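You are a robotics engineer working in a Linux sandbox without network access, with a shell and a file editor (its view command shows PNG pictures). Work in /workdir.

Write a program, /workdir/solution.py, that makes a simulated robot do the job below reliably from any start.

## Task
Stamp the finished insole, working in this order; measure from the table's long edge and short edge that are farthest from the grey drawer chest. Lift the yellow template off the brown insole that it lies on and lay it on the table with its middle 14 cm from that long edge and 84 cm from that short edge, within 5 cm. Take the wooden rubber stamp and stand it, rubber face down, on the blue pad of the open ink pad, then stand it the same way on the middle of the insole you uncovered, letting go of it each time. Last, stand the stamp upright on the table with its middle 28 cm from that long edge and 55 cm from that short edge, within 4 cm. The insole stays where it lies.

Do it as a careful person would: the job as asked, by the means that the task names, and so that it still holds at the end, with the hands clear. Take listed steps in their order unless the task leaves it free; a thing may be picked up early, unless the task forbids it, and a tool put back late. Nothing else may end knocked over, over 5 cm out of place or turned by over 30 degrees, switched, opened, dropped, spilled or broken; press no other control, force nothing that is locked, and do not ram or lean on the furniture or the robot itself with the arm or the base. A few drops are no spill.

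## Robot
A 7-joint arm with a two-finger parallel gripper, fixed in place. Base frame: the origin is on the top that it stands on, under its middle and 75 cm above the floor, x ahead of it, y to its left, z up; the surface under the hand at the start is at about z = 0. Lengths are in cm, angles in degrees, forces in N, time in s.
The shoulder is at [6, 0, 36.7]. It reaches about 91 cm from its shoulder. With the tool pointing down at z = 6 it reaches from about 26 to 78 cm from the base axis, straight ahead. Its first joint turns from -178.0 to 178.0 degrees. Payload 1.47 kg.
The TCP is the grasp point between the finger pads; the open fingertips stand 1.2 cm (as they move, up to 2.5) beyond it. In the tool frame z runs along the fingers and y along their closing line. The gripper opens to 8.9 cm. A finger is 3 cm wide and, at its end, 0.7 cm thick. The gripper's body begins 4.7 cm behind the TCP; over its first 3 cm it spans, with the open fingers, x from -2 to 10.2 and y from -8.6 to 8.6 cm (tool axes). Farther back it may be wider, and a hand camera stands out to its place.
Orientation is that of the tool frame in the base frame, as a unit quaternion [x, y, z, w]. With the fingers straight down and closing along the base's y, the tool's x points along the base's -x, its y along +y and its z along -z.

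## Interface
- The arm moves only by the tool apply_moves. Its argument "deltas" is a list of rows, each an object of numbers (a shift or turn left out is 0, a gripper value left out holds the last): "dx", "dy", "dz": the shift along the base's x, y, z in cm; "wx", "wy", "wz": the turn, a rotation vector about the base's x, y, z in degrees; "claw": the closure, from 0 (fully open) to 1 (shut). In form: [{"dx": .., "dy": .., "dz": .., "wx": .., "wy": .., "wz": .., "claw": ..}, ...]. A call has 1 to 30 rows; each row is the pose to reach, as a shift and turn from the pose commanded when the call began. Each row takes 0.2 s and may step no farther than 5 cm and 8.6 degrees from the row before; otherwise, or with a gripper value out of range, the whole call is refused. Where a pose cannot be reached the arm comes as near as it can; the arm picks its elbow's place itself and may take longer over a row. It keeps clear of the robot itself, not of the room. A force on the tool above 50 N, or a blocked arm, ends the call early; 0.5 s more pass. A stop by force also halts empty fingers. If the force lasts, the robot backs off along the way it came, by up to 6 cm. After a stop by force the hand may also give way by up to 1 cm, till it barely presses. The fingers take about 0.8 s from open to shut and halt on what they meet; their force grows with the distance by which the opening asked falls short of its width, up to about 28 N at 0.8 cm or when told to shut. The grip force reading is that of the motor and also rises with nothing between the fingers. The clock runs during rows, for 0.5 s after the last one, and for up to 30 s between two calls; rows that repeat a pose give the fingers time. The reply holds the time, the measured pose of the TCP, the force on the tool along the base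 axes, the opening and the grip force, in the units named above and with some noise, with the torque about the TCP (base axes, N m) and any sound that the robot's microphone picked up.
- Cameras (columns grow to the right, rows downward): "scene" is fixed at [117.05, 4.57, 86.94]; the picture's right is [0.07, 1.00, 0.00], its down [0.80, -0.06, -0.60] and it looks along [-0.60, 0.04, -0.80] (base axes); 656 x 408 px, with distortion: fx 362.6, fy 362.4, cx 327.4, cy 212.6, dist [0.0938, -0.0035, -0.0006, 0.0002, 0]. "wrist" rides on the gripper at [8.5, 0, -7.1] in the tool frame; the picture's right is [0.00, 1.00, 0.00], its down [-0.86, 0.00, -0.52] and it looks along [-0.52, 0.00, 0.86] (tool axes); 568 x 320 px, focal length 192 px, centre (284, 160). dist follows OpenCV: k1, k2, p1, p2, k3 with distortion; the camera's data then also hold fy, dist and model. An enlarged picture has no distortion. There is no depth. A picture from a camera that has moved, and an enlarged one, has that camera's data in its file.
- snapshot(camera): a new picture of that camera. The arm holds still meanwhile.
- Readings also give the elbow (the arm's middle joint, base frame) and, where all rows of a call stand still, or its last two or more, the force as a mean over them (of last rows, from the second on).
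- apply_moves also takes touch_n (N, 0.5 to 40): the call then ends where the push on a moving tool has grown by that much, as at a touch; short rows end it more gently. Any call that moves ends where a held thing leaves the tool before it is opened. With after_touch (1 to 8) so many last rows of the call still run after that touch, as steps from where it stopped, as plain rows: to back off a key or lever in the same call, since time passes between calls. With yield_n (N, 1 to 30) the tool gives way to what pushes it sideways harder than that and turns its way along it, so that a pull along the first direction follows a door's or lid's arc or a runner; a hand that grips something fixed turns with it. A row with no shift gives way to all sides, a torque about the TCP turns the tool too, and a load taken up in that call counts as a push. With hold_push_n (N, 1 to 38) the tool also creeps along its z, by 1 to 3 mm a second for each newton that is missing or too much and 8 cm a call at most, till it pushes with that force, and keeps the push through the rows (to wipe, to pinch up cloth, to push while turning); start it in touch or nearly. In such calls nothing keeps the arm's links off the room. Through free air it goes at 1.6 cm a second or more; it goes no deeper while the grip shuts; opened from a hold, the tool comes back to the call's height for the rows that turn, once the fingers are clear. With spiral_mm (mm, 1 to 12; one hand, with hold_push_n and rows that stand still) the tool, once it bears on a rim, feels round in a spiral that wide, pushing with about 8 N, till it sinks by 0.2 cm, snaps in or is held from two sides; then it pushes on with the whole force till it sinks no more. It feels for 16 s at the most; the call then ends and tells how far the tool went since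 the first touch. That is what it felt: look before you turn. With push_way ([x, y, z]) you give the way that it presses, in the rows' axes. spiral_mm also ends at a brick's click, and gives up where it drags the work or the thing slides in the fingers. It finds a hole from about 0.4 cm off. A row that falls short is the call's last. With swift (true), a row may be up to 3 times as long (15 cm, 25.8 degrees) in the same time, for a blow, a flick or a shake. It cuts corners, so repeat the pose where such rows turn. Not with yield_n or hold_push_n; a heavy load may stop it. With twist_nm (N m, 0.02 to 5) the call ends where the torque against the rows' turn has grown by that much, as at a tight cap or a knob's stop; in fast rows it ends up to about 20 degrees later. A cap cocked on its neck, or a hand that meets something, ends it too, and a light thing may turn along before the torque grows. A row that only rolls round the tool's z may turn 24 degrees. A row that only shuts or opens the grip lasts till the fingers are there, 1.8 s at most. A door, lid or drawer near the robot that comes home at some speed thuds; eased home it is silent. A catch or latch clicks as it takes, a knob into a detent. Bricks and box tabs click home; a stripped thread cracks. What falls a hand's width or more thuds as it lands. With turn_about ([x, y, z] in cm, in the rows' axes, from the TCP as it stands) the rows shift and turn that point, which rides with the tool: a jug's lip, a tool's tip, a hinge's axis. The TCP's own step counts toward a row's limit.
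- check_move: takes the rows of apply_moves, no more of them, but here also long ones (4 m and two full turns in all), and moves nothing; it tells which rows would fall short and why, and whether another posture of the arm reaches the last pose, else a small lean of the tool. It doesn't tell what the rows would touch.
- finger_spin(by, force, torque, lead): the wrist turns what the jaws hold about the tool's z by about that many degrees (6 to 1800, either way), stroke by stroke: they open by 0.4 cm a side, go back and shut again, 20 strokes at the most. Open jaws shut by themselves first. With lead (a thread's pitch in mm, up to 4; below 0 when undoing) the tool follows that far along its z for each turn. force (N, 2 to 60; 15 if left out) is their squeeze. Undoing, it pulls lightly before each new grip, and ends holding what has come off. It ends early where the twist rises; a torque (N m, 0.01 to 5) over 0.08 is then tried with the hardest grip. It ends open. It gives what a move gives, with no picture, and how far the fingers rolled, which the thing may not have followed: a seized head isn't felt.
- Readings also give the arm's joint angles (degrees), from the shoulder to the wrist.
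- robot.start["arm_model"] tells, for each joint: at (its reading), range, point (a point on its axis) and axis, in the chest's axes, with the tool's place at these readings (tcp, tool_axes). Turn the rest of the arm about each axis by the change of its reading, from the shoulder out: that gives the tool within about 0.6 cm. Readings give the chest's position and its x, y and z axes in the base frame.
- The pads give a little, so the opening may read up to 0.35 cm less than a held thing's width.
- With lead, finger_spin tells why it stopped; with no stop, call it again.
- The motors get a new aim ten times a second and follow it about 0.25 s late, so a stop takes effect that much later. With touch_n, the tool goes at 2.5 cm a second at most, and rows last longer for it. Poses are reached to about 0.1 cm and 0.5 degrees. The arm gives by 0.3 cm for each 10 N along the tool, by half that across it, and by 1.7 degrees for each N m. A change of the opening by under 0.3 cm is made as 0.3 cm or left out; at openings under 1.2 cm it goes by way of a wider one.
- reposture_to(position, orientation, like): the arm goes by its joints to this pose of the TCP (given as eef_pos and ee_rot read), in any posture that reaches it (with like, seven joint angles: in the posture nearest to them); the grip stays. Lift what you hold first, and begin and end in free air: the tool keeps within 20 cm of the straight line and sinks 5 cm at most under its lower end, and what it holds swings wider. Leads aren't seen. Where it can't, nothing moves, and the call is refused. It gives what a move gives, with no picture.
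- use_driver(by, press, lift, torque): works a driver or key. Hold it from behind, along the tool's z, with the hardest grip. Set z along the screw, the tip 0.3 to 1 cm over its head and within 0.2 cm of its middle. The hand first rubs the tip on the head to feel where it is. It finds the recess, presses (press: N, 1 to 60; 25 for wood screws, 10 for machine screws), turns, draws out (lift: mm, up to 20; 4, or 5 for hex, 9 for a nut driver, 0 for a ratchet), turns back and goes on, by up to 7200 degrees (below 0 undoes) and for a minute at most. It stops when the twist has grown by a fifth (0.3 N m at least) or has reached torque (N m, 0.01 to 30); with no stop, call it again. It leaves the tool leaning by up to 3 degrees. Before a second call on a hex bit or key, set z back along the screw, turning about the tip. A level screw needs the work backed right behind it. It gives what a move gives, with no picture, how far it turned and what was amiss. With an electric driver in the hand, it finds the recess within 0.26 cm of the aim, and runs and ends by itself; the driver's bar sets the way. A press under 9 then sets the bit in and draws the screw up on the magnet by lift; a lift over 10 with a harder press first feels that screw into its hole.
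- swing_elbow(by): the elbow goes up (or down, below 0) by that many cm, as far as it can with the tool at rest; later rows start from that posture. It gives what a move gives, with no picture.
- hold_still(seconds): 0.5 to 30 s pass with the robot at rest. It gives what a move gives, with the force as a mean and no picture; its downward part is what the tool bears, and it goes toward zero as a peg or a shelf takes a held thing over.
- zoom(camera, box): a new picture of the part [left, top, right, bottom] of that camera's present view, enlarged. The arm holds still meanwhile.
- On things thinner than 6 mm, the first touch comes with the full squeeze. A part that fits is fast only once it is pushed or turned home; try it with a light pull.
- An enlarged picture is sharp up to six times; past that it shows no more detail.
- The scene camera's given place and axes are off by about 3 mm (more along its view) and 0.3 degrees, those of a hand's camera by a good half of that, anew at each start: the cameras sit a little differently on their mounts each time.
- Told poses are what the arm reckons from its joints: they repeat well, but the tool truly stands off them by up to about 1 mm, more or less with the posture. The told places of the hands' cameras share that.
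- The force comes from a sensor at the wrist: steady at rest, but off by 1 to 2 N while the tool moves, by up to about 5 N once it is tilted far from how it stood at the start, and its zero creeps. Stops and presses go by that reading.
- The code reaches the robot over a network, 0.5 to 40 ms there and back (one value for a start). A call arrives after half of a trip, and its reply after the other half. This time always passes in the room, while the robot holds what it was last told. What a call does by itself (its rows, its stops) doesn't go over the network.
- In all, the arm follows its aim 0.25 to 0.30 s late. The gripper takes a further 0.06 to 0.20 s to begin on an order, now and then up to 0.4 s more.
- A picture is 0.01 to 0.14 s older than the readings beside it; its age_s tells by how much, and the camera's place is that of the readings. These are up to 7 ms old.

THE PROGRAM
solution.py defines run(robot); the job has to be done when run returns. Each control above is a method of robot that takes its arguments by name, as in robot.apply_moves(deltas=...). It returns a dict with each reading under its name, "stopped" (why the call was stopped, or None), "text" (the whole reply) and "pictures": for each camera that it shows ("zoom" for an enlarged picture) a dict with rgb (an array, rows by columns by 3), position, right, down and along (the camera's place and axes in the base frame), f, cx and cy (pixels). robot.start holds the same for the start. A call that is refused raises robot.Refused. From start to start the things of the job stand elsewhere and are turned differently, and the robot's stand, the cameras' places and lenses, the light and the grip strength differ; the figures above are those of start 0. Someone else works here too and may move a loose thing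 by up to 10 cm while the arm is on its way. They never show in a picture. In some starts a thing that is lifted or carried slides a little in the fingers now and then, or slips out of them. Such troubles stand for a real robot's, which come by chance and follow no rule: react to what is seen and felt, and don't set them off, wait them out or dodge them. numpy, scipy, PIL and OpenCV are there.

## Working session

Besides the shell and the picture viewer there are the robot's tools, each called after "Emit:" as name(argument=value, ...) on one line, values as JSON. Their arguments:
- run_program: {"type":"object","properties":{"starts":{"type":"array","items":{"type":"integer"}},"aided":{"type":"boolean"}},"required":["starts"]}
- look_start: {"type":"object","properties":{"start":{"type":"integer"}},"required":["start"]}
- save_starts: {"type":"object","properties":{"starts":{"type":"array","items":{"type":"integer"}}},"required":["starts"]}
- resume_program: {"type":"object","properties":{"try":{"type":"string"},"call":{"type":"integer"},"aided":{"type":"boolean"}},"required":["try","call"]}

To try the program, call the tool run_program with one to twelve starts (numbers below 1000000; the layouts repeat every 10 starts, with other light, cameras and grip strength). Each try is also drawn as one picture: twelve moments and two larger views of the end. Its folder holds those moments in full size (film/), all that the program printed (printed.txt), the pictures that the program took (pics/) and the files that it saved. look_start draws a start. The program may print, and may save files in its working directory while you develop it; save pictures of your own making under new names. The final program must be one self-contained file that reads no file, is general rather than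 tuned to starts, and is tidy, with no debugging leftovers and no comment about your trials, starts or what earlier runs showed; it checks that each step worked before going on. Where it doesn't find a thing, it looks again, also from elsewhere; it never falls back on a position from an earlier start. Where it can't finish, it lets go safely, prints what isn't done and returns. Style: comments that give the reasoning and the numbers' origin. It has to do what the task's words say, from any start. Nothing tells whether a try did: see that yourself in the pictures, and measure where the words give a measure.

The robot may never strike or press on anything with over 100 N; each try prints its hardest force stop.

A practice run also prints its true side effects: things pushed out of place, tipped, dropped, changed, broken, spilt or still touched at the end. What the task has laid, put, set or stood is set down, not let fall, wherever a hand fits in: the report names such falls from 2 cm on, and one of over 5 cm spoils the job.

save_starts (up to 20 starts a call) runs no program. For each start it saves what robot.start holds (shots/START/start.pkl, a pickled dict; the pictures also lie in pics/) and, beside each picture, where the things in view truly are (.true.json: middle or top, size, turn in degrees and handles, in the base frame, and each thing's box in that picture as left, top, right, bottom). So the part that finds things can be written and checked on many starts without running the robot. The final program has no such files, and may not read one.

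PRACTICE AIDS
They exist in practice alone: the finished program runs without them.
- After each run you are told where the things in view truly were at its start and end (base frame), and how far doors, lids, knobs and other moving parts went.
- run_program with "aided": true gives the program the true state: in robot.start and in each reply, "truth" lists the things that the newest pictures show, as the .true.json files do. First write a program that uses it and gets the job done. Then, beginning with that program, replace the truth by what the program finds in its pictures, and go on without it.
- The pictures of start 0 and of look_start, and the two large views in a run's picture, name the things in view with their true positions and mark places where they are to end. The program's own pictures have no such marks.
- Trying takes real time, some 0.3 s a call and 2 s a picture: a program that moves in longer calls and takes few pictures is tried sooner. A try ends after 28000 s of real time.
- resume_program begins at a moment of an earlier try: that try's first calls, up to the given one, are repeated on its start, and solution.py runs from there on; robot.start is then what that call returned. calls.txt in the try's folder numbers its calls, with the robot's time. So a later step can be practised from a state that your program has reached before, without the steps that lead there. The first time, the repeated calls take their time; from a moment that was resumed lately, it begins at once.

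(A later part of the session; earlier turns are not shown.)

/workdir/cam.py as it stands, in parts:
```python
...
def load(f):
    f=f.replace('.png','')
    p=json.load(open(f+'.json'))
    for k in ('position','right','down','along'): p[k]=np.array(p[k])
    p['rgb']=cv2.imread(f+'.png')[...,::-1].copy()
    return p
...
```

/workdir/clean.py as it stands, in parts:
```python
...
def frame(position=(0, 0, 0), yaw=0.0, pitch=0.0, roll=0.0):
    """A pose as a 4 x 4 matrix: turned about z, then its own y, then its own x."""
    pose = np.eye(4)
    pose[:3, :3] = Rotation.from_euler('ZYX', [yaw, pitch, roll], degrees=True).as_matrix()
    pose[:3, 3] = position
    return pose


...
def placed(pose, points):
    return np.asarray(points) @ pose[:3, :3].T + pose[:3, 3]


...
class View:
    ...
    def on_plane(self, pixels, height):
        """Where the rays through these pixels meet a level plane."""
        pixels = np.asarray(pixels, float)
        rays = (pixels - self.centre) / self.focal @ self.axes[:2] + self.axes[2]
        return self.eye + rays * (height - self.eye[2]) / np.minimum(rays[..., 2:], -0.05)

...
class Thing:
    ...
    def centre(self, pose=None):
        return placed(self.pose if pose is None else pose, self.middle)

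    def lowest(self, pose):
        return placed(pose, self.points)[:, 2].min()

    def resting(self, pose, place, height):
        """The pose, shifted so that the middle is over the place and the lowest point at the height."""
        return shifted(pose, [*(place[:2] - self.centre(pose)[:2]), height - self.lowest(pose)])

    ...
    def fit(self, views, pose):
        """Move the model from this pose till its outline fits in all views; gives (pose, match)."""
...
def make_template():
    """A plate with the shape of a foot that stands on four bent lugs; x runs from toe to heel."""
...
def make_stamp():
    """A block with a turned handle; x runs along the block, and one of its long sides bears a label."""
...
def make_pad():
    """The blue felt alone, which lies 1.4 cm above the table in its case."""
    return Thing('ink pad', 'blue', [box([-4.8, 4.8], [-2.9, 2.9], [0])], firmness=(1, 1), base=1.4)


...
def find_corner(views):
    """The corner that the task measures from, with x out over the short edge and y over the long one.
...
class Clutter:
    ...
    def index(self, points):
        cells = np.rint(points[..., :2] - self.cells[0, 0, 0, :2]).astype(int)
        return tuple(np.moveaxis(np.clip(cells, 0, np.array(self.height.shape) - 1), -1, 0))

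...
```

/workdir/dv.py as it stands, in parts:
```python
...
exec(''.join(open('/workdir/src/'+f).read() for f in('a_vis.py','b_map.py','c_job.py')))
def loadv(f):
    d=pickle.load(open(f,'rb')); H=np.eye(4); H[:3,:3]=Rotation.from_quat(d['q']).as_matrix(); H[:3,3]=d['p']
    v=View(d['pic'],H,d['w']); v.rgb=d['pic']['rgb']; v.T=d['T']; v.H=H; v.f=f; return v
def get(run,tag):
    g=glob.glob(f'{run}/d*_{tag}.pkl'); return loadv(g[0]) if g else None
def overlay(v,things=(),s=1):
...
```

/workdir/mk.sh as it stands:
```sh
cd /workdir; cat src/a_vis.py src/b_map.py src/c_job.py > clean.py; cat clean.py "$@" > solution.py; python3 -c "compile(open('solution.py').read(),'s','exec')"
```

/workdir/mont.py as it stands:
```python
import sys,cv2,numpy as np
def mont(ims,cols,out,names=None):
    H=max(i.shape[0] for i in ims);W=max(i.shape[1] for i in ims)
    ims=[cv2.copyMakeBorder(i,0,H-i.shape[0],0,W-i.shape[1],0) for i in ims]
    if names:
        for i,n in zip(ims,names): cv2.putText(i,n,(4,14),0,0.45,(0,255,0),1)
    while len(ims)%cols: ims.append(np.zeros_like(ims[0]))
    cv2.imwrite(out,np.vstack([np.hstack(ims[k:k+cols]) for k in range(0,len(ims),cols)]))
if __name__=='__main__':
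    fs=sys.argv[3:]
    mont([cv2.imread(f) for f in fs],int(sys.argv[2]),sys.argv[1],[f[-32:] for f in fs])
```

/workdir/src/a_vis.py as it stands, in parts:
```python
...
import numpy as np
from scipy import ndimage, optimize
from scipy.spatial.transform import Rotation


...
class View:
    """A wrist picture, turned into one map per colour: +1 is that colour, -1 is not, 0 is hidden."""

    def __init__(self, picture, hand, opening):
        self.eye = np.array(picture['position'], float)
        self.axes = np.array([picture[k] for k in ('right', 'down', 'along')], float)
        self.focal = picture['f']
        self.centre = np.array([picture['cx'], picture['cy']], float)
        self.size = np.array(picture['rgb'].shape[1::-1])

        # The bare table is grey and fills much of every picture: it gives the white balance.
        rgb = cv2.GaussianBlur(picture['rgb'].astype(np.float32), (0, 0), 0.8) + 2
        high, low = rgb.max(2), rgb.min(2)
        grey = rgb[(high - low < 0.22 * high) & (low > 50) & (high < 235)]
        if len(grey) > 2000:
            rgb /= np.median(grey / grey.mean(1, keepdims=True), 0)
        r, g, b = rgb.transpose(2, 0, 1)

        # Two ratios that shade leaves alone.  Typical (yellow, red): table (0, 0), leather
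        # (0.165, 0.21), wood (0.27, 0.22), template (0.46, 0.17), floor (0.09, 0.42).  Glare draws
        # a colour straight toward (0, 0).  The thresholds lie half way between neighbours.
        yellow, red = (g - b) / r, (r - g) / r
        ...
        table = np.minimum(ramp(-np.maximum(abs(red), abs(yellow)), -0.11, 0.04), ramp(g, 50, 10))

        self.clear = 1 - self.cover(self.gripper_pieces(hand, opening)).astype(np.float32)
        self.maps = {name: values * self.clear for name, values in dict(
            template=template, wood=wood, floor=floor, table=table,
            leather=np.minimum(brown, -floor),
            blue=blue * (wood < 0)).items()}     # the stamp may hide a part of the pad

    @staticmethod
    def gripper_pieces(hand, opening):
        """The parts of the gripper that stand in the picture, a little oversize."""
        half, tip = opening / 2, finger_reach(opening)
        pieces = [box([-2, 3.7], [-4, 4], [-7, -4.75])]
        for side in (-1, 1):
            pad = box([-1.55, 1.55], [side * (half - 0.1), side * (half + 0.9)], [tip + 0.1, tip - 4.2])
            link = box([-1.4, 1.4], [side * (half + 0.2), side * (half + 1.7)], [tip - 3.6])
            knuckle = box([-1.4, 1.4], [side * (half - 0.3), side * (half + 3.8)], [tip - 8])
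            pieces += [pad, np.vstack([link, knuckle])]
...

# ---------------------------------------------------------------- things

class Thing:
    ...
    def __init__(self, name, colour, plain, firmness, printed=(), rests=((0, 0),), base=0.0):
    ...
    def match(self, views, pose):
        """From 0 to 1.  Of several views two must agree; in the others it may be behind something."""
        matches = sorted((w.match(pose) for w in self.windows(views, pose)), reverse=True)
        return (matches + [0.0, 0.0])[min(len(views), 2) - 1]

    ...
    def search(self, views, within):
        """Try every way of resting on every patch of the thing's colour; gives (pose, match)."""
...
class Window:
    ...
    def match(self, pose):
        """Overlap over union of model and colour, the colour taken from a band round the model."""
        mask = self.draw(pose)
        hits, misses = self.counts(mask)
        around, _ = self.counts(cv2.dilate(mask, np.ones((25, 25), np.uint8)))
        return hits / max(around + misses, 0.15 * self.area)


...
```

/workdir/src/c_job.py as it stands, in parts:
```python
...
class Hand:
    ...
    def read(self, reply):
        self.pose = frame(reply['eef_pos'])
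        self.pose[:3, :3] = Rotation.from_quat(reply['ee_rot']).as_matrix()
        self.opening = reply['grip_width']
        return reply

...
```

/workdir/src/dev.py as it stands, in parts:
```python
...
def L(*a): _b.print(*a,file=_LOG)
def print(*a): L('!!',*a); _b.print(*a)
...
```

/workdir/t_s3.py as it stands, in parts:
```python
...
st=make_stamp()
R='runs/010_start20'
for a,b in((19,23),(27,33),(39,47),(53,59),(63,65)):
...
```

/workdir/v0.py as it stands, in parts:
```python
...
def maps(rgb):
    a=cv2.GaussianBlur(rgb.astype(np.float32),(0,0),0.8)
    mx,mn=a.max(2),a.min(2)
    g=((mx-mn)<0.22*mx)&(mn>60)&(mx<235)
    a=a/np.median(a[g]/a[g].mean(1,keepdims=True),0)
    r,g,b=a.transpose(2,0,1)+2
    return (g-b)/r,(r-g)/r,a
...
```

View /workdir/runs/011_start27/film.png

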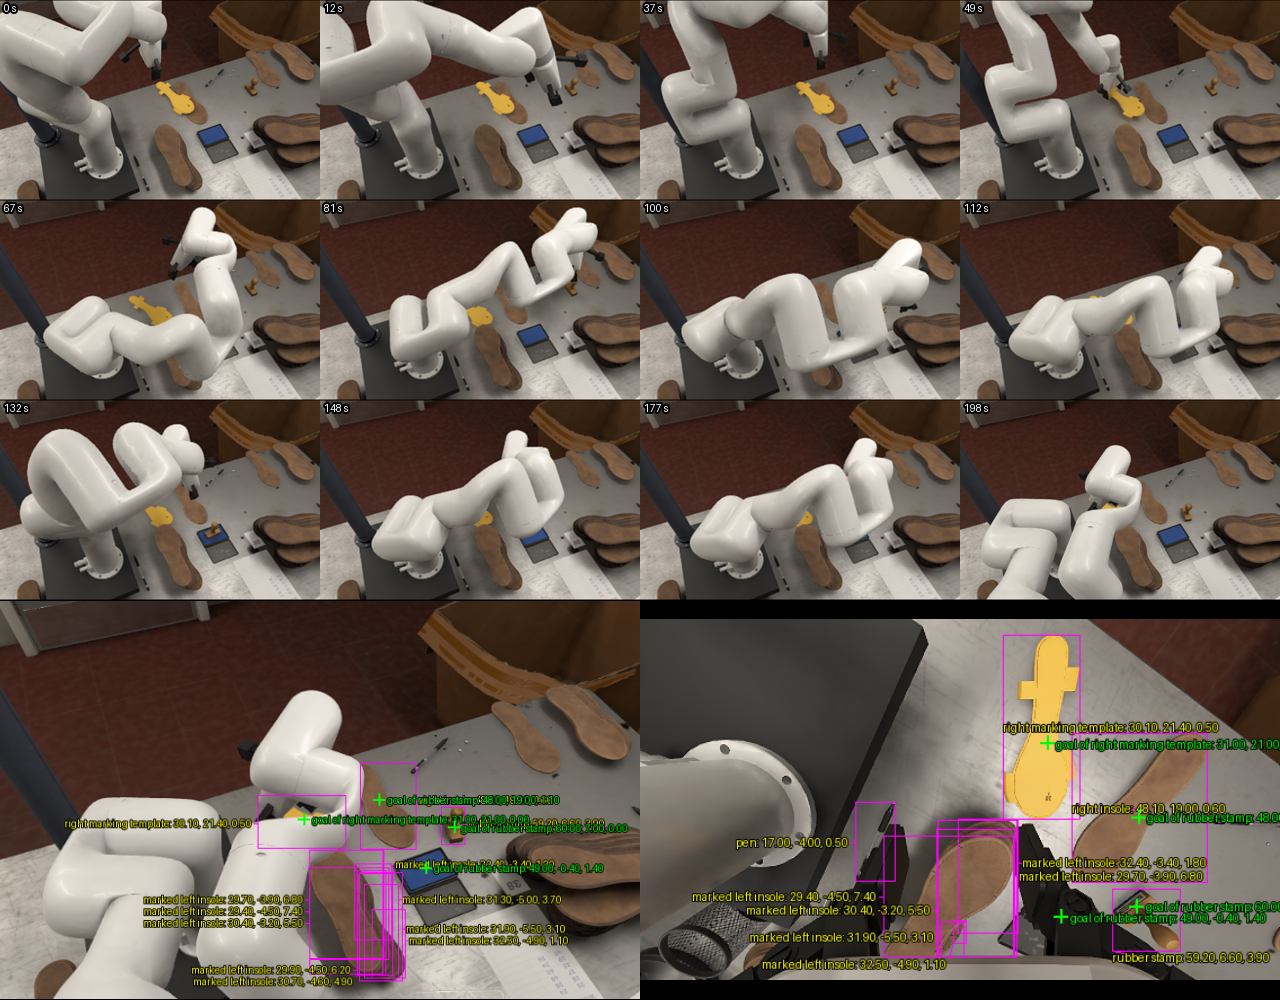

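```bash
cd /workdir && grep -e '^  #.*apply' runs/011_start27/log.txt | awk 'NR%5==1' | sed 's/ F .* j / /' | cut -c1-120; cat > t_roll.py <<'E'
from dv import *
import dv
tp=make_template()
for run in sorted(glob.glob('runs/01[01]_*')):
    vs=[loadv(f'{run}/d{k:03d}_pic.pkl') for k in range(7)]
    c,y,t=vs[0].T['right marking template']; o=[]
    for base,firm,use in((0,0.05,(4,5)),(-1,0.0,(4,5)),(-1,0,(4,5,6))):
        tp.base=base; tp.firmness=(firm,0)
        g=tp.resting(frame(yaw=108),c,0)
        p,m=tp.fit([vs[k] for k in use],g)
        o.append('%s %s low %.2f m%.2f'%((tp.centre(p)-c).round(1),Rotation.from_matrix(p[:3,:3]).as_euler('ZYX',degrees=True).round(),tp.lowest(p),m))
    print(run[-7:],' | '.join(o),flush=True)
E
python3 t_roll.py
```

```text
  #1 apply 0.8 [31.46, 21.88, 25.14] y360 l0 [47, -20, -6, 150, -3, 50, -137]  []
  #9 apply 18.2 [69.92, 18.11, 26.91] y265 l10 [25, 49, -12, 56, 0, 80, -68]  []
  #19 apply 37.4 [44.93, 26.58, 21.02] y166 l6 [87, 12, -52, 130, 9, 38, 43]  []
  #27 apply 48.1 [37.02, 28.64, 4.63] y111 l1 [82, 34, -32, 135, 47, 22, 78]  []
  #36 apply 55.8 [27.11, 26.71, 2.16] y118 l0 [81, 29, -18, 147, 61, 10, 67]  []
  #43 apply 71.0 [37.02, 20.16, 28.83] y213 l15 [96, -52, -57, 150, -55, 59, 41]  []
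  #53 apply 84.2 [76.35, 14.23, 6.13] y140 l15 [173, -74, -137, 58, -64, 60, 82]  []
  #62 apply 91.5 [66.05, 8.88, 8.7] y172 l15 [146, -55, -131, 103, -72, 41, 62]  []
  #69 apply 99.7 [61.34, -3.04, 21.0] y189 l15 [111, -44, -108, 117, -58, 45, 25]  []
  #78 apply 109.0 [66.44, 8.91, 8.76] y180 l0 [149, -63, -126, 88, -57, 60, 39]  []
  #88 apply 116.9 [48.81, -0.24, 8.65] y256 l1 [111, -52, -113, 131, -71, 51, -28]  []
  #95 apply 127.6 [42.29, -11.35, 20.96] y180 l15 [52, -43, -76, 153, -61, 41, 24]  []
  #105 apply 138.9 [48.59, -0.11, 7.61] y200 l0 [119, -43, -123, 132, -63, 40, 24]  []
  #114 apply 145.5 [47.96, 11.44, 8.67] y247 l0 [129, -48, -116, 130, -66, 47, -7]  []
  #122 apply 152.9 [47.45, 19.2, 13.29] y279 l0 [135, -51, -107, 126, -63, 56, -32]  []
  #132 apply 164.3 [36.81, 26.41, 21.0] y205 l15 [110, -22, -72, 149, -50, 32, 54]  []
  #140 apply 174.8 [49.68, 16.83, 8.69] y259 l0 [139, -52, -117, 123, -66, 50, -15]  []
  #150 apply 182.6 [59.14, 6.7, 6.28] y256 l1 [137, -60, -123, 107, -65, 54, -29] stopped in row 11: the force on the to
  #157 apply 196.1 [42.66, 21.38, 20.98] y300 l15 [120, -56, -89, 132, -49, 59, -60]  []
start20 [-0.   0.2  0. ] [109.   2.  -3.] low 0.01 m0.97 | [-0.   0.3  0.1] [108.   2.  -6.] low -0.09 m0.97 | [-0.   0.3  0. ] [108.   2.  -6.] low -0.17 m0.97
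start21 [ 0.  -0.2  0. ] [108.   2.  -3.] low 0.00 m0.96 | [ 0.  -0.1 -0. ] [108.   3.  -5.] low -0.17 m0.97 | [ 0.  -0.2  0. ] [108.   2.  -5.] low -0.13 m0.97
start22 [ 0.3 -0.3 -0.2] [109.   1.  -1.] low 0.01 m0.95 | [ 0.3 -0.2 -0.3] [108.   2.  -5.] low -0.47 m0.97 | [ 0.3 -0.2 -0.4] [108.   2.  -4.] low -0.46 m0.97
start23 [ 0.1  0.1 -0.2] [108.   2.  -1.] low 0.02 m0.95 | [ 0.1  0.1 -0.2] [108.   2.  -6.] low -0.37 m0.97 | [ 0.   0.1 -0.2] [108.   2.  -4.] low -0.30 m0.97
start24 [ 0.3 -0.3 -0.3] [109.   0.  -0.] low 0.01 m0.93 | [ 0.3 -0.2 -0.6] [108.   3.  -5.] low -0.72 m0.97 | [ 0.2 -0.2 -0.5] [108.   2.  -2.] low -0.47 m0.95
start25 [-0.1 -0.2 -0.1] [108.   2.  -3.] low 0.01 m0.95 | [-0.1 -0.1 -0.2] [108.   2.  -7.] low -0.44 m0.97 | [-0.1 -0.1 -0.1] [108.   2.  -5.] low -0.28 m0.97
start26 [ 0.1 -0.4 -0.3] [109.   1.  -1.] low 0.01 m0.93 | [ 0.1 -0.3 -0.5] [108.   2.  -3.] low -0.45 m0.96 | [ 0.1 -0.2 -0.5] [108.   2.  -5.] low -0.65 m0.97
start27 [-0.2 -0.1 -0.3] [109.   1.  -1.] low 0.01 m0.93 | [-0.2 -0.1 -0.4] [109.   1.  -2.] low -0.28 m0.96 | [-0.2 -0.1 -0.4] [109.   2.  -4.] low -0.38 m0.96
start28 [ 0.5 -0.1 -0.2] [109.   1.  -1.] low 0.01 m0.94 | [ 0.5  0.  -0.3] [108.   2.  -4.] low -0.41 m0.96 | [ 0.5 -0.  -0.3] [108.   3.  -4.] low -0.41 m0.96
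start29 [ 0.  -0.2 -0.4] [109.   0.  -0.] low 0.00 m0.92 | [ 0.1 -0.2 -0.7] [108.   2.  -3.] low -0.66 m0.96 | [ 0.1 -0.1 -0.7] [108.   3.  -4.] low -0.81 m0.98
```

```bash
cd /workdir && for s in 23 26 28; do echo == $s; sed -n '/^SURVEY/,/^FIND_INS/p' runs/011_start$s/log.txt | sed 's/ j \[.*//' | grep -v -e ' pic ' -e check -e ' l1[0-9] ' -e 'w 8.8' | cut -c1-110 | head -42; done
```

```text
== 23
SURVEY (array([115.03,  34.37]), '[30.9  21.65  0.57] ypr[118.   0.   0.] tilt 0')
UPDATE ('template', '[42.65 23.85  0.86] ypr[108.   1.  -2.] tilt 3', 0.95)
PLAN ('[40.6 29.4  2.3] y108 l3', '[30.9  21.65  0.57] ypr[118.   0.   0.] tilt 0')
  #23 apply 49.1 [40.69, 29.29, 2.42] y108 l3 F [-0.4, -0.7, 3.9] w 7.03 22.7
      * template [42.9 24.   1.1] -70.0 7
TAKE (True, '[42.73 23.85  0.87] ypr[108.   1.  -2.] tilt 3')
  #25 apply 50.3 [40.56, 29.25, 4.75] y108 l3 F [-0.7, 0.1, -0.3] w 6.85 18.8
      * template [42.8 24.   3.2] -70.0 5
SLIDE 0.15
!! The template slid in the fingers.
  #27 apply 52.6 [40.56, 29.27, 2.88] y108 l3 F [-0.7, 0.0, -0.5] w 6.85 19.1
      * template [42.9 24.   1.4] -70.0 6
      * template [42.9 23.9  1.1] -69.0 8
UPDATE ('template', '[42.96 24.13  0.89] ypr[111.   2.  -2.] tilt 2', 0.95)
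PLAN ('[40.6 29.6  2.3] y111 l2', '[30.9  21.65  0.57] ypr[118.   0.   0.] tilt 0')
  #41 apply 79.2 [40.67, 29.57, 2.29] y111 l2 F [-0.9, -0.8, 2.8] w 7.25 22.7
      * template [43.  24.1  1.1] -68.0 8
TAKE (True, '[42.98 24.13  0.83] ypr[111.   2.  -2.] tilt 2')
  #43 apply 80.4 [40.67, 29.48, 4.75] y111 l2 F [-0.3, 0.3, 0.1] w 7.25 22.5
      * template [43.  24.   3.5] -68.0 8
SLIDE 0.05
  #45 apply 81.7 [37.56, 28.94, 4.86] y113 l2 F [-0.3, 0.5, 0.0] w 7.25 22.3
      * template [40.  23.5  3.6] -66.0 8
SLIDE 0.07
  #47 apply 83.2 [34.34, 28.11, 4.81] y115 l1 F [0.1, -0.5, -0.6] w 7.25 22.7
      * template [37.  22.8  3.5] -64.0 7
SLIDE 0.09
  #49 apply 84.4 [31.15, 27.46, 4.77] y116 l1 F [-0.5, 0.4, -0.2] w 7.25 23.3
      * template [33.9 22.2  3.3] -63.0 7
SLIDE 0.09
  #51 apply 85.7 [28.1, 26.76, 4.69] y118 l0 F [0.0, 0.3, -0.1] w 7.25 22.8
      * template [31.  21.6  3.2] -61.0 6
SLIDE 0.09
  #53 apply 88.5 [28.07, 26.88, 2.23] y118 l1 F [-0.6, 0.9, 1.1] w 7.2 21.7
      * template [30.9 21.7  1. ] -61.0 7
      * template [31.  21.7  0.5] -61.0 1
UPDATE ('template', '[31.09 21.87  0.6 ] ypr[119.  -0.   0.] tilt 0', 0.95)
BRING ('done', 'template', np.float64(0.54))
FIND_INSOLE [47.97 19.03  0.8 ] ypr[91.  0.  0.] tilt 0
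== 26
SURVEY (array([114.88,  34.38]), '[30.83 20.27  0.57] ypr[128.   0.   0.] tilt 0')
UPDATE ('template', '[42.69 23.5   0.75] ypr[109.   1.  -1.] tilt 1', 0.93)
PLAN ('[40.6 29.1  2.2] y109 l1', '[30.83 20.27  0.57] ypr[128.   0.   0.] tilt 0')
  #23 apply 49.0 [40.64, 29.07, 2.44] y109 l1 F [-0.1, 0.4, 3.9] w 7.13 23.6
      * template [42.7 23.9  1.2] -70.0 9
      * t insole [48.  19.   0.7] -90.0 4
TAKE (True, '[42.73 23.5   0.77] ypr[109.   1.  -1.] tilt 1')
  #25 apply 50.2 [40.51, 28.98, 4.77] y109 l1 F [-0.2, 0.1, -0.4] w 7.13 23.6
      * template [42.6 23.8  3.5] -70.0 9
      * t insole [48.  19.   0.6] -90.0 0
SLIDE 0.05
  #27 apply 51.7 [36.59, 30.02, 4.95] y114 l1 F [-0.2, -0.1, -0.1] w 7.08 22.0
      * template [39.2 25.2  3.6] -63.0 11
SLIDE 0.58
!! The template slid in the fingers.
  #29 apply 52.8 [36.6, 30.07, 6.89] y114 l1 F [0.1, 0.0, -0.4] w 7.08 22.5
      * template [39.2 25.3  5.5] -63.0 11
  #31 apply 54.3 [32.98, 29.79, 6.87] y118 l0 F [-0.1, -0.1, -0.5] w 7.08 22.6
      * template [36.  25.2  5.5] -58.0 10
  #33 apply 55.7 [29.88, 27.93, 6.86] y123 l0 F [-0.1, 0.0, -0.2] w 7.08 22.9
      * template [33.2 23.6  5.4] -54.0 10
  #35 apply 59.7 [29.96, 27.98, 2.41] y123 l0 F [0.0, -0.1, 1.3] w 7.08 22.7
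      * template [33.3 23.7  1.3] -54.0 11
      * template [33.3 23.7  0.5] -52.0 1
UPDATE ('template', '[33.41 23.52  0.58] ypr[128.  -0.  -0.] tilt 0', 0.92)
PLAN ('[29.7 28.1  2.1] y128 l0', '[30.83 20.27  0.57] ypr[128.   0.   0.] tilt 0')
  #49 apply 86.5 [29.73, 28.13, 2.32] y127 l0 F [0.3, -0.1, 3.0] w 6.93 23.5
      * template [33.5 23.9  0.6] -51.0 2
TAKE (True, '[33.42 23.53  0.58] ypr[128.  -0.  -0.] tilt 0')
  #51 apply 88.1 [29.75, 28.08, 4.63] y127 l0 F [0.2, 0.2, 0.2] w 0.77 2.0
      * template [33.3 23.9  0.5] -50.0 1
!! The template slipped out of the fingers.
UPDATE ('template', '[33.43 23.7   0.58] ypr[130.   0.  -0.] tilt 0', 0.91)
PLAN ('[29.6 28.1  2.1] y130 l0', '[30.83 20.27  0.57] ypr[128.   0.   0.] tilt 0')
  #65 apply 115.0 [29.57, 28.26, 2.33] y129 l0 F [0.3, -0.2, 3.7] w 6.93 23.2
      * template [33.5 24.1  0.5] -49.0 2
TAKE (True, '[33.48 23.74  0.58] ypr[130.   0.  -0.] tilt 0')
  #67 apply 116.2 [29.58, 28.24, 4.66] y129 l0 F [0.0, 0.1, -0.2] w 6.89 21.5
      * template [33.5 24.1  1.7] -48.0 7
SLIDE 0.91
!! The template slid in the fingers.
  #69 apply 116.9 [29.52, 28.16, 4.48] y130 l0 F [-0.2, -0.2, 0.2] w 3.85 1.9
== 28
SURVEY (array([114.78,  34.37]), '[30.65 21.65  0.57] ypr[118.   0.   0.] tilt 0')
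UPDATE ('template', '[43.04 23.71  0.82] ypr[109.   1.  -2.] tilt 2', 0.95)
PLAN ('[41.  29.3  2.3] y109 l2', '[30.65 21.65  0.57] ypr[118.   0.   0.] tilt 0')
  #23 apply 47.8 [41.06, 29.31, 2.48] y109 l2 F [-0.8, -0.7, 6.0] w 6.95 24.2
      * template [43.2 24.1  1.1] -69.0 6
TAKE (True, '[43.17 23.75  0.79] ypr[109.   1.  -2.] tilt 2')
  #25 apply 49.0 [40.92, 29.24, 4.71] y109 l2 F [0.2, 0.0, -0.6] w 6.8 21.1
      * template [43.1 24.   3.2] -69.0 5
SLIDE 0.13
!! The template slid in the fingers.
  #27 apply 51.4 [40.98, 29.18, 2.87] y109 l2 F [0.3, 0.0, -0.4] w 6.8 21.0
      * template [43.2 24.   1.4] -69.0 6
      * template [43.2 23.9  1.1] -69.0 8
UPDATE ('template', '[43.69 23.85  0.82] ypr[112.   0.  -3.] tilt 3', 0.95)
PLAN ('[41.3 29.3  2.3] y112 l3', '[30.65 21.65  0.57] ypr[118.   0.   0.] tilt 0')
  #41 apply 78.0 [41.28, 29.26, 2.49] y112 l3 F [0.5, 0.7, 2.8] w 7.19 24.3
      * template [43.5 24.   1.1] -67.0 9
      * t insole [48.  19.   0.6] -89.0 1
TAKE (True, '[43.67 23.84  0.84] ypr[112.   0.  -3.] tilt 3')
  #43 apply 79.4 [41.25, 29.21, 4.75] y112 l3 F [-0.1, 0.3, 0.2] w 5.61 1.8
      * template [43.5 24.2  1.1] -68.0 8
      * t insole [48.  19.   0.6] -89.0 0
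!! The template slipped out of the fingers.
UPDATE ('template', '[43.92 24.13  0.87] ypr[113.   1.  -3.] tilt 3', 0.94)
PLAN ('[41.4 29.5  2.3] y113 l3', '[30.65 21.65  0.57] ypr[118.   0.   0.] tilt 0')
  #57 apply 106.0 [41.41, 29.49, 2.5] y114 l3 F [0.7, 0.7, 2.8] w 7.19 24.4
      * template [43.7 24.3  1.1] -65.0 9
TAKE (True, '[43.98 24.19  0.92] ypr[113.   1.  -3.] tilt 3')
  #59 apply 107.2 [41.37, 29.41, 4.73] y114 l3 F [0.0, 0.5, -0.3] w 7.19 24.7
      * template [43.7 24.3  3.2] -65.0 8
SLIDE 0.10
  #61 apply 108.4 [38.02, 28.81, 4.96] y115 l2 F [0.5, 0.1, -0.9] w 7.19 24.5
      * template [40.5 23.7  3.5] -64.0 8
SLIDE 0.09
  #63 apply 109.7 [34.58, 28.12, 4.86] y116 l1 F [0.1, 0.4, -0.1] w 7.19 24.2
      * template [37.1 23.1  3.3] -63.0 6
SLIDE 0.10
  #65 apply 111.0 [31.22, 27.46, 4.74] y117 l1 F [0.3, 0.2, -0.5] w 7.19 24.6
      * template [33.9 22.5  3.2] -61.0 6
SLIDE 0.13
  #67 apply 112.4 [27.78, 26.68, 4.81] y118 l0 F [0.1, -0.2, -0.3] w 7.19 24.2
      * template [30.5 21.8  3.2] -60.0 5
```

```bash
cd /workdir && python3 - <<'E'
import json,glob
seen={}
for f in sorted(glob.glob('shots/*/pics/*.true.json')):
    d=json.load(open(f)); d=d if isinstance(d,list) else d.get('things',d)
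    for t in d:
        if any(k in t['name'] for k in('lamp','chest','cup','counter','socket','pole','post')): seen.setdefault(t['name'],{k:v for k,v in t.items() if k not in('box','name')})
for k,v in seen.items(): print(k,v)
E
cat > t_cal.py <<'E'
from dv import *
sift=cv2.SIFT_create(contrastThreshold=0.01)
def feats(v):
    g=cv2.cvtColor(v.rgb,cv2.COLOR_RGB2GRAY); g=cv2.GaussianBlur(g,(0,0),0.7)
    k,d=sift.detectAndCompute(g,cv2.erode((v.clear>0).astype(np.uint8),np.ones((9,9),np.uint8)))
    return np.array([p.pt for p in k])+0.25,d
def calib(vs,verbose=False):
    F=[feats(v) for v in vs]; M=[]
    for i,j in itertools.combinations(range(len(vs)),2):
        a,b=vs[i].on_plane(F[i][0],0),vs[j].on_plane(F[j][0],0)
        near=(np.linalg.norm(a[:,None]-b[None],axis=2)<3)&(np.linalg.norm(a-vs[i].eye,axis=1)<70)[:,None]&(np.linalg.norm(b-vs[j].eye,axis=1)<70)[None]
        D=np.sqrt(np.maximum(((F[i][1]**2).sum(1)[:,None]+(F[j][1]**2).sum(1)[None]-2*F[i][1]@F[j][1].T),0))
        D2=np.where(near,D,1e9); k=D2.argmin(1); ok=(D2.min(1)<250)&(D2.argmin(0)[k]==np.arange(len(k)))
        M.append((i,j,F[i][0][ok],F[j][0][k[ok]]))
    def plane(v,px,x):
        R=Rotation.from_rotvec(x[3:],degrees=True).as_matrix()
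        eye=v.eye+x[:3]@v.axes; rays=np.c_[(px-v.centre)/v.focal,np.ones(len(px))]@R.T@v.axes
        return (eye+rays*(-eye[2]/rays[:,2:]))[:,:2]
    def res(x): return np.concatenate([np.linalg.norm(plane(vs[i],p,x)-plane(vs[j],q,x),axis=1) for i,j,p,q in M])
    x=np.zeros(6)
    for sc in(0.5,0.25,0.12):
        x=optimize.minimize(lambda x:np.log1p((res(x)/sc)**2).sum()+0.5*((x/[.2,.2,.35,.2,.2,.2])**2).sum(),x).x
    r=res(x)
    return x,[len(m[2]) for m in M],(r<0.2).sum(),(res(x*0)<0.2).sum()
def apply(v,x):
    v.eye=v.eye+x[:3]@v.axes; v.axes=Rotation.from_rotvec(x[3:],degrees=True).as_matrix().T@v.axes
if __name__=='__main__':
  tp=make_template(); st=make_stamp(); pd=make_pad()
  for run in sorted(glob.glob('runs/01[01]_*')):
    vs=[loadv(f'{run}/d{k:03d}_pic.pkl') for k in range(7)]
    t0=time.time(); x,n,g,g0=calib(vs[:4]); t0=time.time()-t0
    for v in vs: apply(v,x)
    c,y,t=vs[0].T['right marking template']; tp.base=-1; tp.firmness=(0,0)
    p,m=tp.fit(vs[4:6],tp.resting(frame(yaw=108),c,0))
    print(run[-2:],x.round(2),n,g0,g,'%.1fs'%t0,'| %s %s low %.2f m%.2f'%((tp.centre(p)-c).round(1),Rotation.from_matrix(p[:3,:3]).as_euler('ZYX',degrees=True).round(),tp.lowest(p),m),find_corner(vs[:4])[:2,3].round(1),flush=True)
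E
python3 t_cal.py
```

```text
tally counter count key {'centre': [19.0, -21.4, 5.2], 'moves': 'slides', 'axis': [0.0, 0.0, -1.0], 'now': -0.0, 'shut_open': [0.0, 0.4]}
20 [ 0.02 -0.02  0.51 -0.1   0.02  0.02] [97, 38, 34, 18, 32, 24] 15 51 2.1s | [ 0.1  0.1 -0.5] [108.   2.  -5.] low -0.64 m0.97 [114.4  34.6]
21 [ 0.15 -0.23  0.71  0.02 -0.16 -0.22] [107, 29, 34, 13, 25, 19] 50 61 2.0s | [ 0.  -0.2 -0.7] [109.   2.  -6.] low -0.90 m0.97 [114.   34.4]
22 [-0.04 -0.15  0.26  0.21 -0.13 -0.07] [113, 46, 31, 20, 26, 16] 13 77 1.7s | [ 0.1 -0.1 -0.7] [108.   2.  -4.] low -0.69 m0.97 [114.2  34.4]
23 [-0.1  -0.01  0.46 -0.03  0.06 -0.32] [70, 26, 22, 19, 28, 20] 17 43 1.6s | [-0.  -0.1 -0.6] [108.   2.  -4.] low -0.71 m0.97 [114.4  34.4]
24 [-0.09  0.03 -0.03  0.22 -0.3   0.06] [103, 44, 42, 20, 30, 25] 7 65 1.8s | [ 0.  -0.2 -0.6] [108.   2.  -1.] low -0.47 m0.96 [114.5  33.9]
25 [-0.04 -0.18  0.33  0.08  0.1  -0.07] [102, 39, 38, 13, 25, 14] 41 74 1.4s | [-0.1 -0.  -0.6] [108.   2.  -6.] low -0.74 m0.97 [114.4  34.4]
26 [ 0.08 -0.18  0.28 -0.05 -0.18  0.08] [73, 29, 21, 16, 26, 21] 39 43 1.3s | [ 0.1 -0.2 -0.8] [108.   2.  -2.] low -0.73 m0.96 [114.8  33.9]
27 [-0.1  -0.07  0.04 -0.04 -0.06  0.19] [73, 30, 24, 13, 25, 16] 44 54 1.0s | [-0.3 -0.  -0.5] [108.   3.  -2.] low -0.46 m0.96 [114.   34.4]
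28 [-0.27  0.14  0.18  0.3   0.07 -0.18] [80, 34, 30, 18, 27, 21] 5 55 1.7s | [ 0.3 -0.1 -0.5] [108.   2.  -6.] low -0.65 m0.97 [114.2  34.9]
29 [-0.01 -0.13  0.07 -0.09  0.06 -0.22] [94, 40, 29, 24, 26, 19] 55 60 1.5s | [ 0.  -0.  -0.9] [108.   2.  -4.] low -0.93 m0.96 [114.1  34.1]
```

```bash
cd /workdir && sed -i "s/cv2.erode((v.clear>0).astype(np.uint8),np.ones((9,9),np.uint8))/cv2.erode((v.maps['table']>0).astype(np.uint8),np.ones((9,9),np.uint8))/; s/contrastThreshold=0.01/contrastThreshold=0.005/" t_cal.py && python3 t_cal.py; cat > t_f.py <<'E'
from dv import *
ims=[]
for run in sorted(glob.glob('runs/01[01]_*'))[::2]+['runs/011_start29']:
    v=loadv(f'{run}/d001_pic.pkl'); L=np.linalg.inv(v.H)
    print(run[-2:],placed(L,v.eye).round(2),(L[:3,:3]@v.axes[2]).round(3),v.focal,v.centre,v.size)
    im=overlay(v,s=2)[330:640,200:940]; ims.append(im)
mont(ims,2,'view/a1.png')
E
python3 t_f.py
```

```text
20 [ 0.03  0.02  0.3  -0.12  0.02  0.02] [59, 8, 8, 11, 23, 13] 9 29 2.2s | [ 0.1  0.1 -0.2] [108.   2.  -4.] low -0.28 m0.97 [114.6  34.9]
21 [ 0.12  0.    0.28  0.12 -0.13 -0.02] [57, 12, 4, 7, 9, 7] 41 47 1.7s | [ 0.1 -0.2 -0.3] [108.   2.  -7.] low -0.57 m0.98 [114.6  34.4]
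22 [-0.1  -0.1  -0.    0.17 -0.07  0.04] [55, 16, 11, 14, 18, 12] 5 51 1.6s | [ 0.1 -0.1 -0.4] [108.   2.  -4.] low -0.39 m0.97 [114.6  34.4]
23 [-0.02  0.16 -0.03  0.01 -0.01 -0.22] [60, 13, 11, 17, 20, 23] 16 37 1.9s | [ 0.  -0.1 -0.1] [109.   1.  -4.] low -0.10 m0.96 [115.   34.4]
24 [-0.12  0.01 -0.38  0.05 -0.26  0.13] [60, 13, 13, 8, 13, 20] 2 53 2.5s | [ 0.  -0.2 -0.2] [108.   2.  -5.] low -0.41 m0.97 [114.8  34.1]
25 [-0.03 -0.13  0.09  0.03  0.09  0.02] [62, 12, 2, 5, 8, 3] 40 62 1.3s | [-0.1 -0.1 -0.3] [108.   2.  -5.] low -0.40 m0.97 [114.6  34.6]
26 [ 0.08 -0.06  0.07  0.02 -0.17  0.05] [53, 13, 11, 7, 10, 14] 38 50 2.0s | [ 0.1 -0.2 -0.5] [108.   3.  -6.] low -0.78 m0.97 [115.   33.9]
27 [ 0.    0.05 -0.    0.08 -0.18  0.29] [58, 16, 10, 9, 15, 14] 42 58 1.6s | [-0.2 -0.1 -0.4] [108.   2.  -4.] low -0.44 m0.97 [114.3  34.4]
28 [-0.3   0.19 -0.1   0.28  0.06 -0.11] [69, 14, 16, 13, 20, 20] 2 60 1.3s | [ 0.2 -0.1 -0.2] [108.   2.  -7.] low -0.39 m0.97 [114.9  34.6]
29 [ 0.    0.11 -0.41 -0.03  0.1  -0.12] [64, 11, 3, 8, 6, 10] 50 58 1.0s | [ 0.1 -0.2 -0.3] [108.   2.  -6.] low -0.48 m0.97 [114.6  34.6]
20 [ 8.57 -0.14 -7.12] [-0.517 -0.     0.856] 191.5 [284. 160.] [568 320]
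22 [ 8.64 -0.03 -7.08] [-0.517  0.001  0.856] 191.5 [284. 160.] [568 320]
24 [ 8.61  0.06 -7.09] [-0.517  0.002  0.856] 191.5 [284. 160.] [568 320]
26 [ 8.53  0.14 -7.1 ] [-0.516 -0.001  0.857] 191.5 [284. 160.] [568 320]
28 [ 8.65  0.05 -7.07] [-0.517 -0.     0.856] 191.5 [284. 160.] [568 320]
29 [ 8.61  0.07 -7.09] [-0.517  0.     0.856] 191.5 [284. 160.] [568 320]
```

View /workdir/view/a1.png

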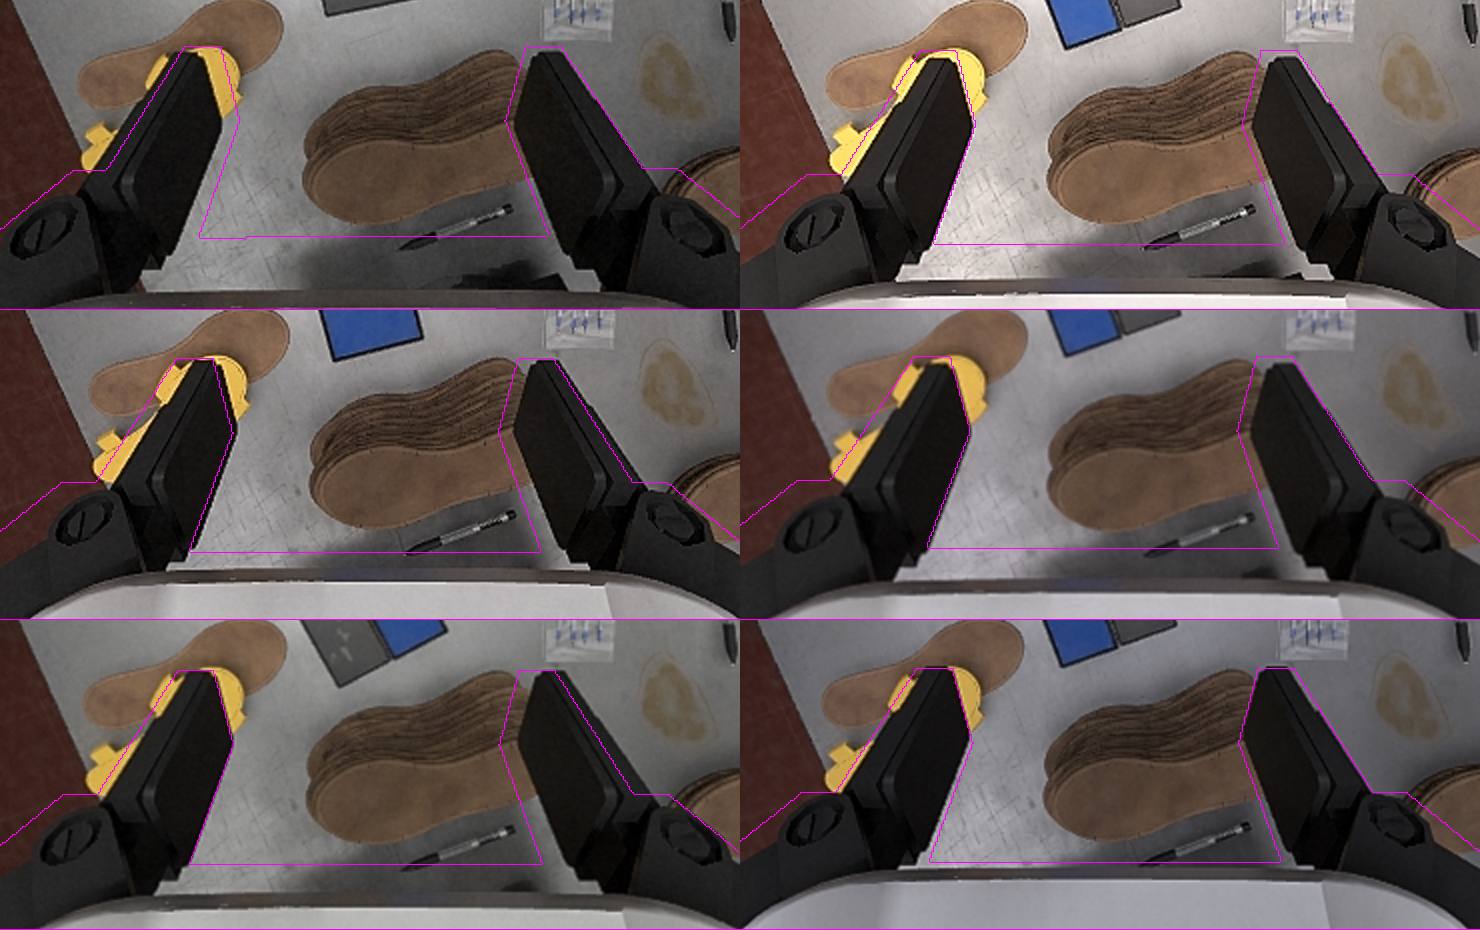

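```bash
cd /workdir && python3 - <<'E'
p='src/a_vis.py'; s=open(p).read()
s=s.replace("""from scipy import ndimage, optimize
""","""from scipy import ndimage, optimize
from scipy.spatial.distance import cdist
""")
s=s.replace("""    def __init__(self, picture, hand, opening):
        self.eye = np.array(picture['position'], float)
        self.axes = np.array([picture[k] for k in ('right', 'down', 'along')], float)
        self.focal""","""    def __init__(self, picture, hand, opening, mount_error):
        self.told = np.array([picture[k] for k in ('position', 'right', 'down', 'along')], float)
        self.correct(mount_error)
        self.focal""")
s=s.replace("""        high, low = rgb.max(2), rgb.min(2)
""","""        self.brightness = np.minimum(rgb.mean(2), 255).astype(np.uint8)
        high, low = rgb.max(2), rgb.min(2)
""")
s=s.replace("""    @staticmethod
    def gripper_pieces""","""    def correct(self, mount_error):
        \"\"\"Shift and turn the camera, in its own axes, from where it is told to be.\"\"\"
        self.eye = self.told[0] + mount_error[:3] @ self.told[1:]
        self.axes = Rotation.from_rotvec(mount_error[3:], degrees=True).as_matrix().T @ self.told[1:]

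    @staticmethod
    def gripper_pieces""")
s=s.replace("""# ---------------------------------------------------------------- things
""",'''def calibrate(views):
    """The camera's mount error: with it, each scratch on the table lands on one spot from all views."""
    sift, marks, pairs = cv2.SIFT_create(contrastThreshold=0.005), [], []
    for view in views:
        bare = cv2.erode((view.maps['table'] > 0).astype(np.uint8), np.ones((9, 9), np.uint8))
        points, traits = sift.detectAndCompute(view.brightness, bare)
        if points:
            marks.append((view, cv2.KeyPoint_convert(points) + 0.25, traits))    # SIFT counts half pixels
    for (a, in_a, traits_a), (b, in_b, traits_b) in itertools.combinations(marks, 2):
        # Pair the marks that lie within 3 cm and are each other's best likeness.
        unlike = cdist(traits_a, traits_b) + 1000 * (cdist(a.on_plane(in_a, 0), b.on_plane(in_b, 0)) > 3)
        i, j = np.nonzero((unlike < 250) & (unlike == unlike.min(0)) & (unlike == unlike.min(1)[:, None]))
        pairs.append((a, in_a[i], b, in_b[j]))
    usual = np.array([0.2, 0.2, 0.35, 0.2, 0.2, 0.2])      # the errors that the robot's description gives

    def misfit(error, tolerance):
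        for view in views:
            view.correct(error)
        gaps = (np.linalg.norm(a.on_plane(p, 0) - b.on_plane(q, 0), axis=1) for a, p, b, q in pairs)
        return sum(np.log1p((gap / tolerance) ** 2).sum() for gap in gaps) + 0.5 * ((error / usual) ** 2).sum()

    error = np.zeros(6)
    for tolerance in (0.5, 0.25, 0.12):         # false pairs count for less and less
        error = optimize.minimize(misfit, error, args=tolerance).x
    for view in views:
        view.correct(error)
    return error


# ---------------------------------------------------------------- things
''')
open(p,'w').write(s)
s=open('dv.py').read()
s=s.replace("def loadv(f):","def loadv(f,e=np.zeros(6)):").replace("View(d['pic'],H,d['w'])","View(d['pic'],H,d['w'],e)")
open('dv.py','w').write(s)
E
cat > t_cal2.py <<'E'
from dv import *
import re
tp=make_template(); st=make_stamp(); pd=make_pad()
for run in sorted(glob.glob('runs/01[01]_*')):
    vs=[loadv(f'{run}/d{k:03d}_pic.pkl') for k in range(4)]; e=calibrate(vs)
    L=open(run+'/log.txt').read().split('\n'); pics=[]; o={}
    for l in L:
        m=re.search(r' pic (\d+)',l)
        if m: pics.append(int(m[1]))
        m=re.match(r"UPDATE \('(template|stamp)', '\[(.*?)\] ypr\[(.*?)\]",l)
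        if m:
            th=tp if m[1]=='template' else st
            w=[loadv(f'{run}/d{k:03d}_pic.pkl',e) for k in pics[-2:]]
            c,y,t=w[0].T['right marking template' if th is tp else 'rubber stamp']
            key=(m[1],t>5 if th is tp else c[2]>4.2)
            if key in o: continue
            th.base=-1; th.firmness=(0,0 if th is tp else 0.02)
            p,mm=th.fit(w,th.resting(frame(yaw=y+180),c,0))
            o[key]='%s%s%s'%(m[1][0],(th.centre(p)-c).round(1),Rotation.from_matrix(p[:3,:3]).as_euler('ZYX',degrees=True).round()[1:] if th is tp else '')
    print(run[-2:],e.round(2),' '.join(o[k] for k in sorted(o)),flush=True)
E
python3 t_cal2.py
```

```text
20 [ 0.03  0.17  0.35  0.08 -0.01  0.04] s[-0.   0.1 -0.3] s[ 0.   0.1 -1.2] t[ 0.   0.1 -0.4][0. 2.] t[ 0.1  0.  -0.2][ 2. -4.]
21 [ 0.06 -0.06  0.27  0.06 -0.11  0.02] s[ 0.1 -0.1 -0.4] s[ 0.1 -0.1 -0.5] t[-0.  -0.2 -0.4][0. 0.] t[ 0.  -0.2 -0.3][ 2. -7.]
22 [-0.14 -0.1  -0.13  0.12  0.    0.03] s[ 0.1 -0.  -0.3] s[ 0.1  0.  -0.4] t[ 0.2 -0.  -0.4][ 1. -0.] t[ 0.1 -0.  -0.2][ 2. -4.]
23 [-0.01  0.11  0.   -0.08 -0.04 -0.17] s[ 0.  -0.1 -0.5] s[-0.1 -0.1 -0.3] t[ 0.   0.  -0.4][ 0. -1.] t[ 0.1 -0.  -0.2][ 2. -3.]
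24 [-0.16  0.02 -0.35  0.07 -0.22  0.12] t[ 0.  -0.3 -0.3][ 4. -2.] t[-0.  -0.2 -0.2][ 3. -6.]
25 [-0.05 -0.16  0.11 -0.01  0.12  0.02] t[-0.1 -0.1 -0.3][ 2. -4.]
26 [ 0.08 -0.06  0.06  0.01 -0.19  0.13] s[ 0.1 -0.3 -0.9] s[-0.  -0.2 -0.6] t[ 0.1 -0.1 -0.7][0. 1.] t[ 0.1 -0.2 -0.5][ 2. -4.]
27 [-0.11  0.07 -0.01  0.11 -0.04  0.27] s[-0.3  0.1 -0.7] s[-0.4  0.1 -0.5] t[-0.3 -0.1 -0.6][0. 0.] t[-0.3 -0.1 -0.4][ 1. -5.]
28 [-0.28  0.22 -0.16  0.27  0.07 -0.13] s[ 0.2 -0.1 -0.1] s[ 0.1 -0.  -0.2] t[ 0.  -0.1 -0.3][ 0. -1.] t[ 0.3 -0.1 -0.1][ 2. -6.]
29 [ 0.01  0.18 -0.3   0.1   0.08 -0.14] t[ 0.1 -0.2 -0.3][ 1. -5.]
```

```bash
cd /workdir && cat > t_cal3.py <<'E'
from dv import *
import dv,inspect
src=open('src/a_vis.py').read(); a=src.index('def calibrate'); b=src.index('# ----',a)
c=src[a:b].replace('0.2, 0.2, 0.2])','0.2, 0.2, 0.2,2,2,2,2])').replace('np.zeros(6)','np.zeros(10)').replace('    return error','    print([len(p[1]) for p in pairs].__len__(),sum(len(p[1]) for p in pairs),end=" "); return error')
exec(c)
old=View.correct
def cor(s,e):
    old(s,e[:6])
    if len(e)>6: s.focal=191.5*(1+e[6]/100); s.centre=np.array([284,160])+e[7:9]
View.correct=cor
for run in ['runs/010_start20']+['runs/011_start%d'%k for k in(21,22,23,26,27,28)]:
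    vs=[loadv(f) for f in sorted(glob.glob(run+'/d*_pic.pkl'))]
    vs=[v for v in vs if v.H[2,3]>20][:12]
    print(run[-2:],calibrate(vs).round(2)[:9],flush=True)
E
python3 t_cal3.py
```

```text
66 2245 20 [-0.01  0.18  0.47  0.17  0.07  0.08 -0.26  0.13 -0.2 ]
66 1628 21 [ 0.09  0.06  0.19  0.22 -0.15  0.08  0.2  -0.17 -0.04]
66 2882 22 [-0.15 -0.04 -0.18  0.12 -0.12  0.12  0.13 -0.44  0.15]
66 2941 23 [-0.16  0.11  0.16  0.07  0.04 -0.23 -0.23 -0.22 -0.47]
66 3244 26 [-0.12 -0.38 -0.26  0.11 -0.16 -0.12 -0.05 -0.78 -1.93]
66 2292 27 [ 0.01  0.06 -0.16  0.17  0.09  0.29  0.02  0.89 -0.36]
66 5130 28 [-0.18  0.1   0.11  0.5  -0.08 -0.11 -0.09 -0.03 -1.07]
```

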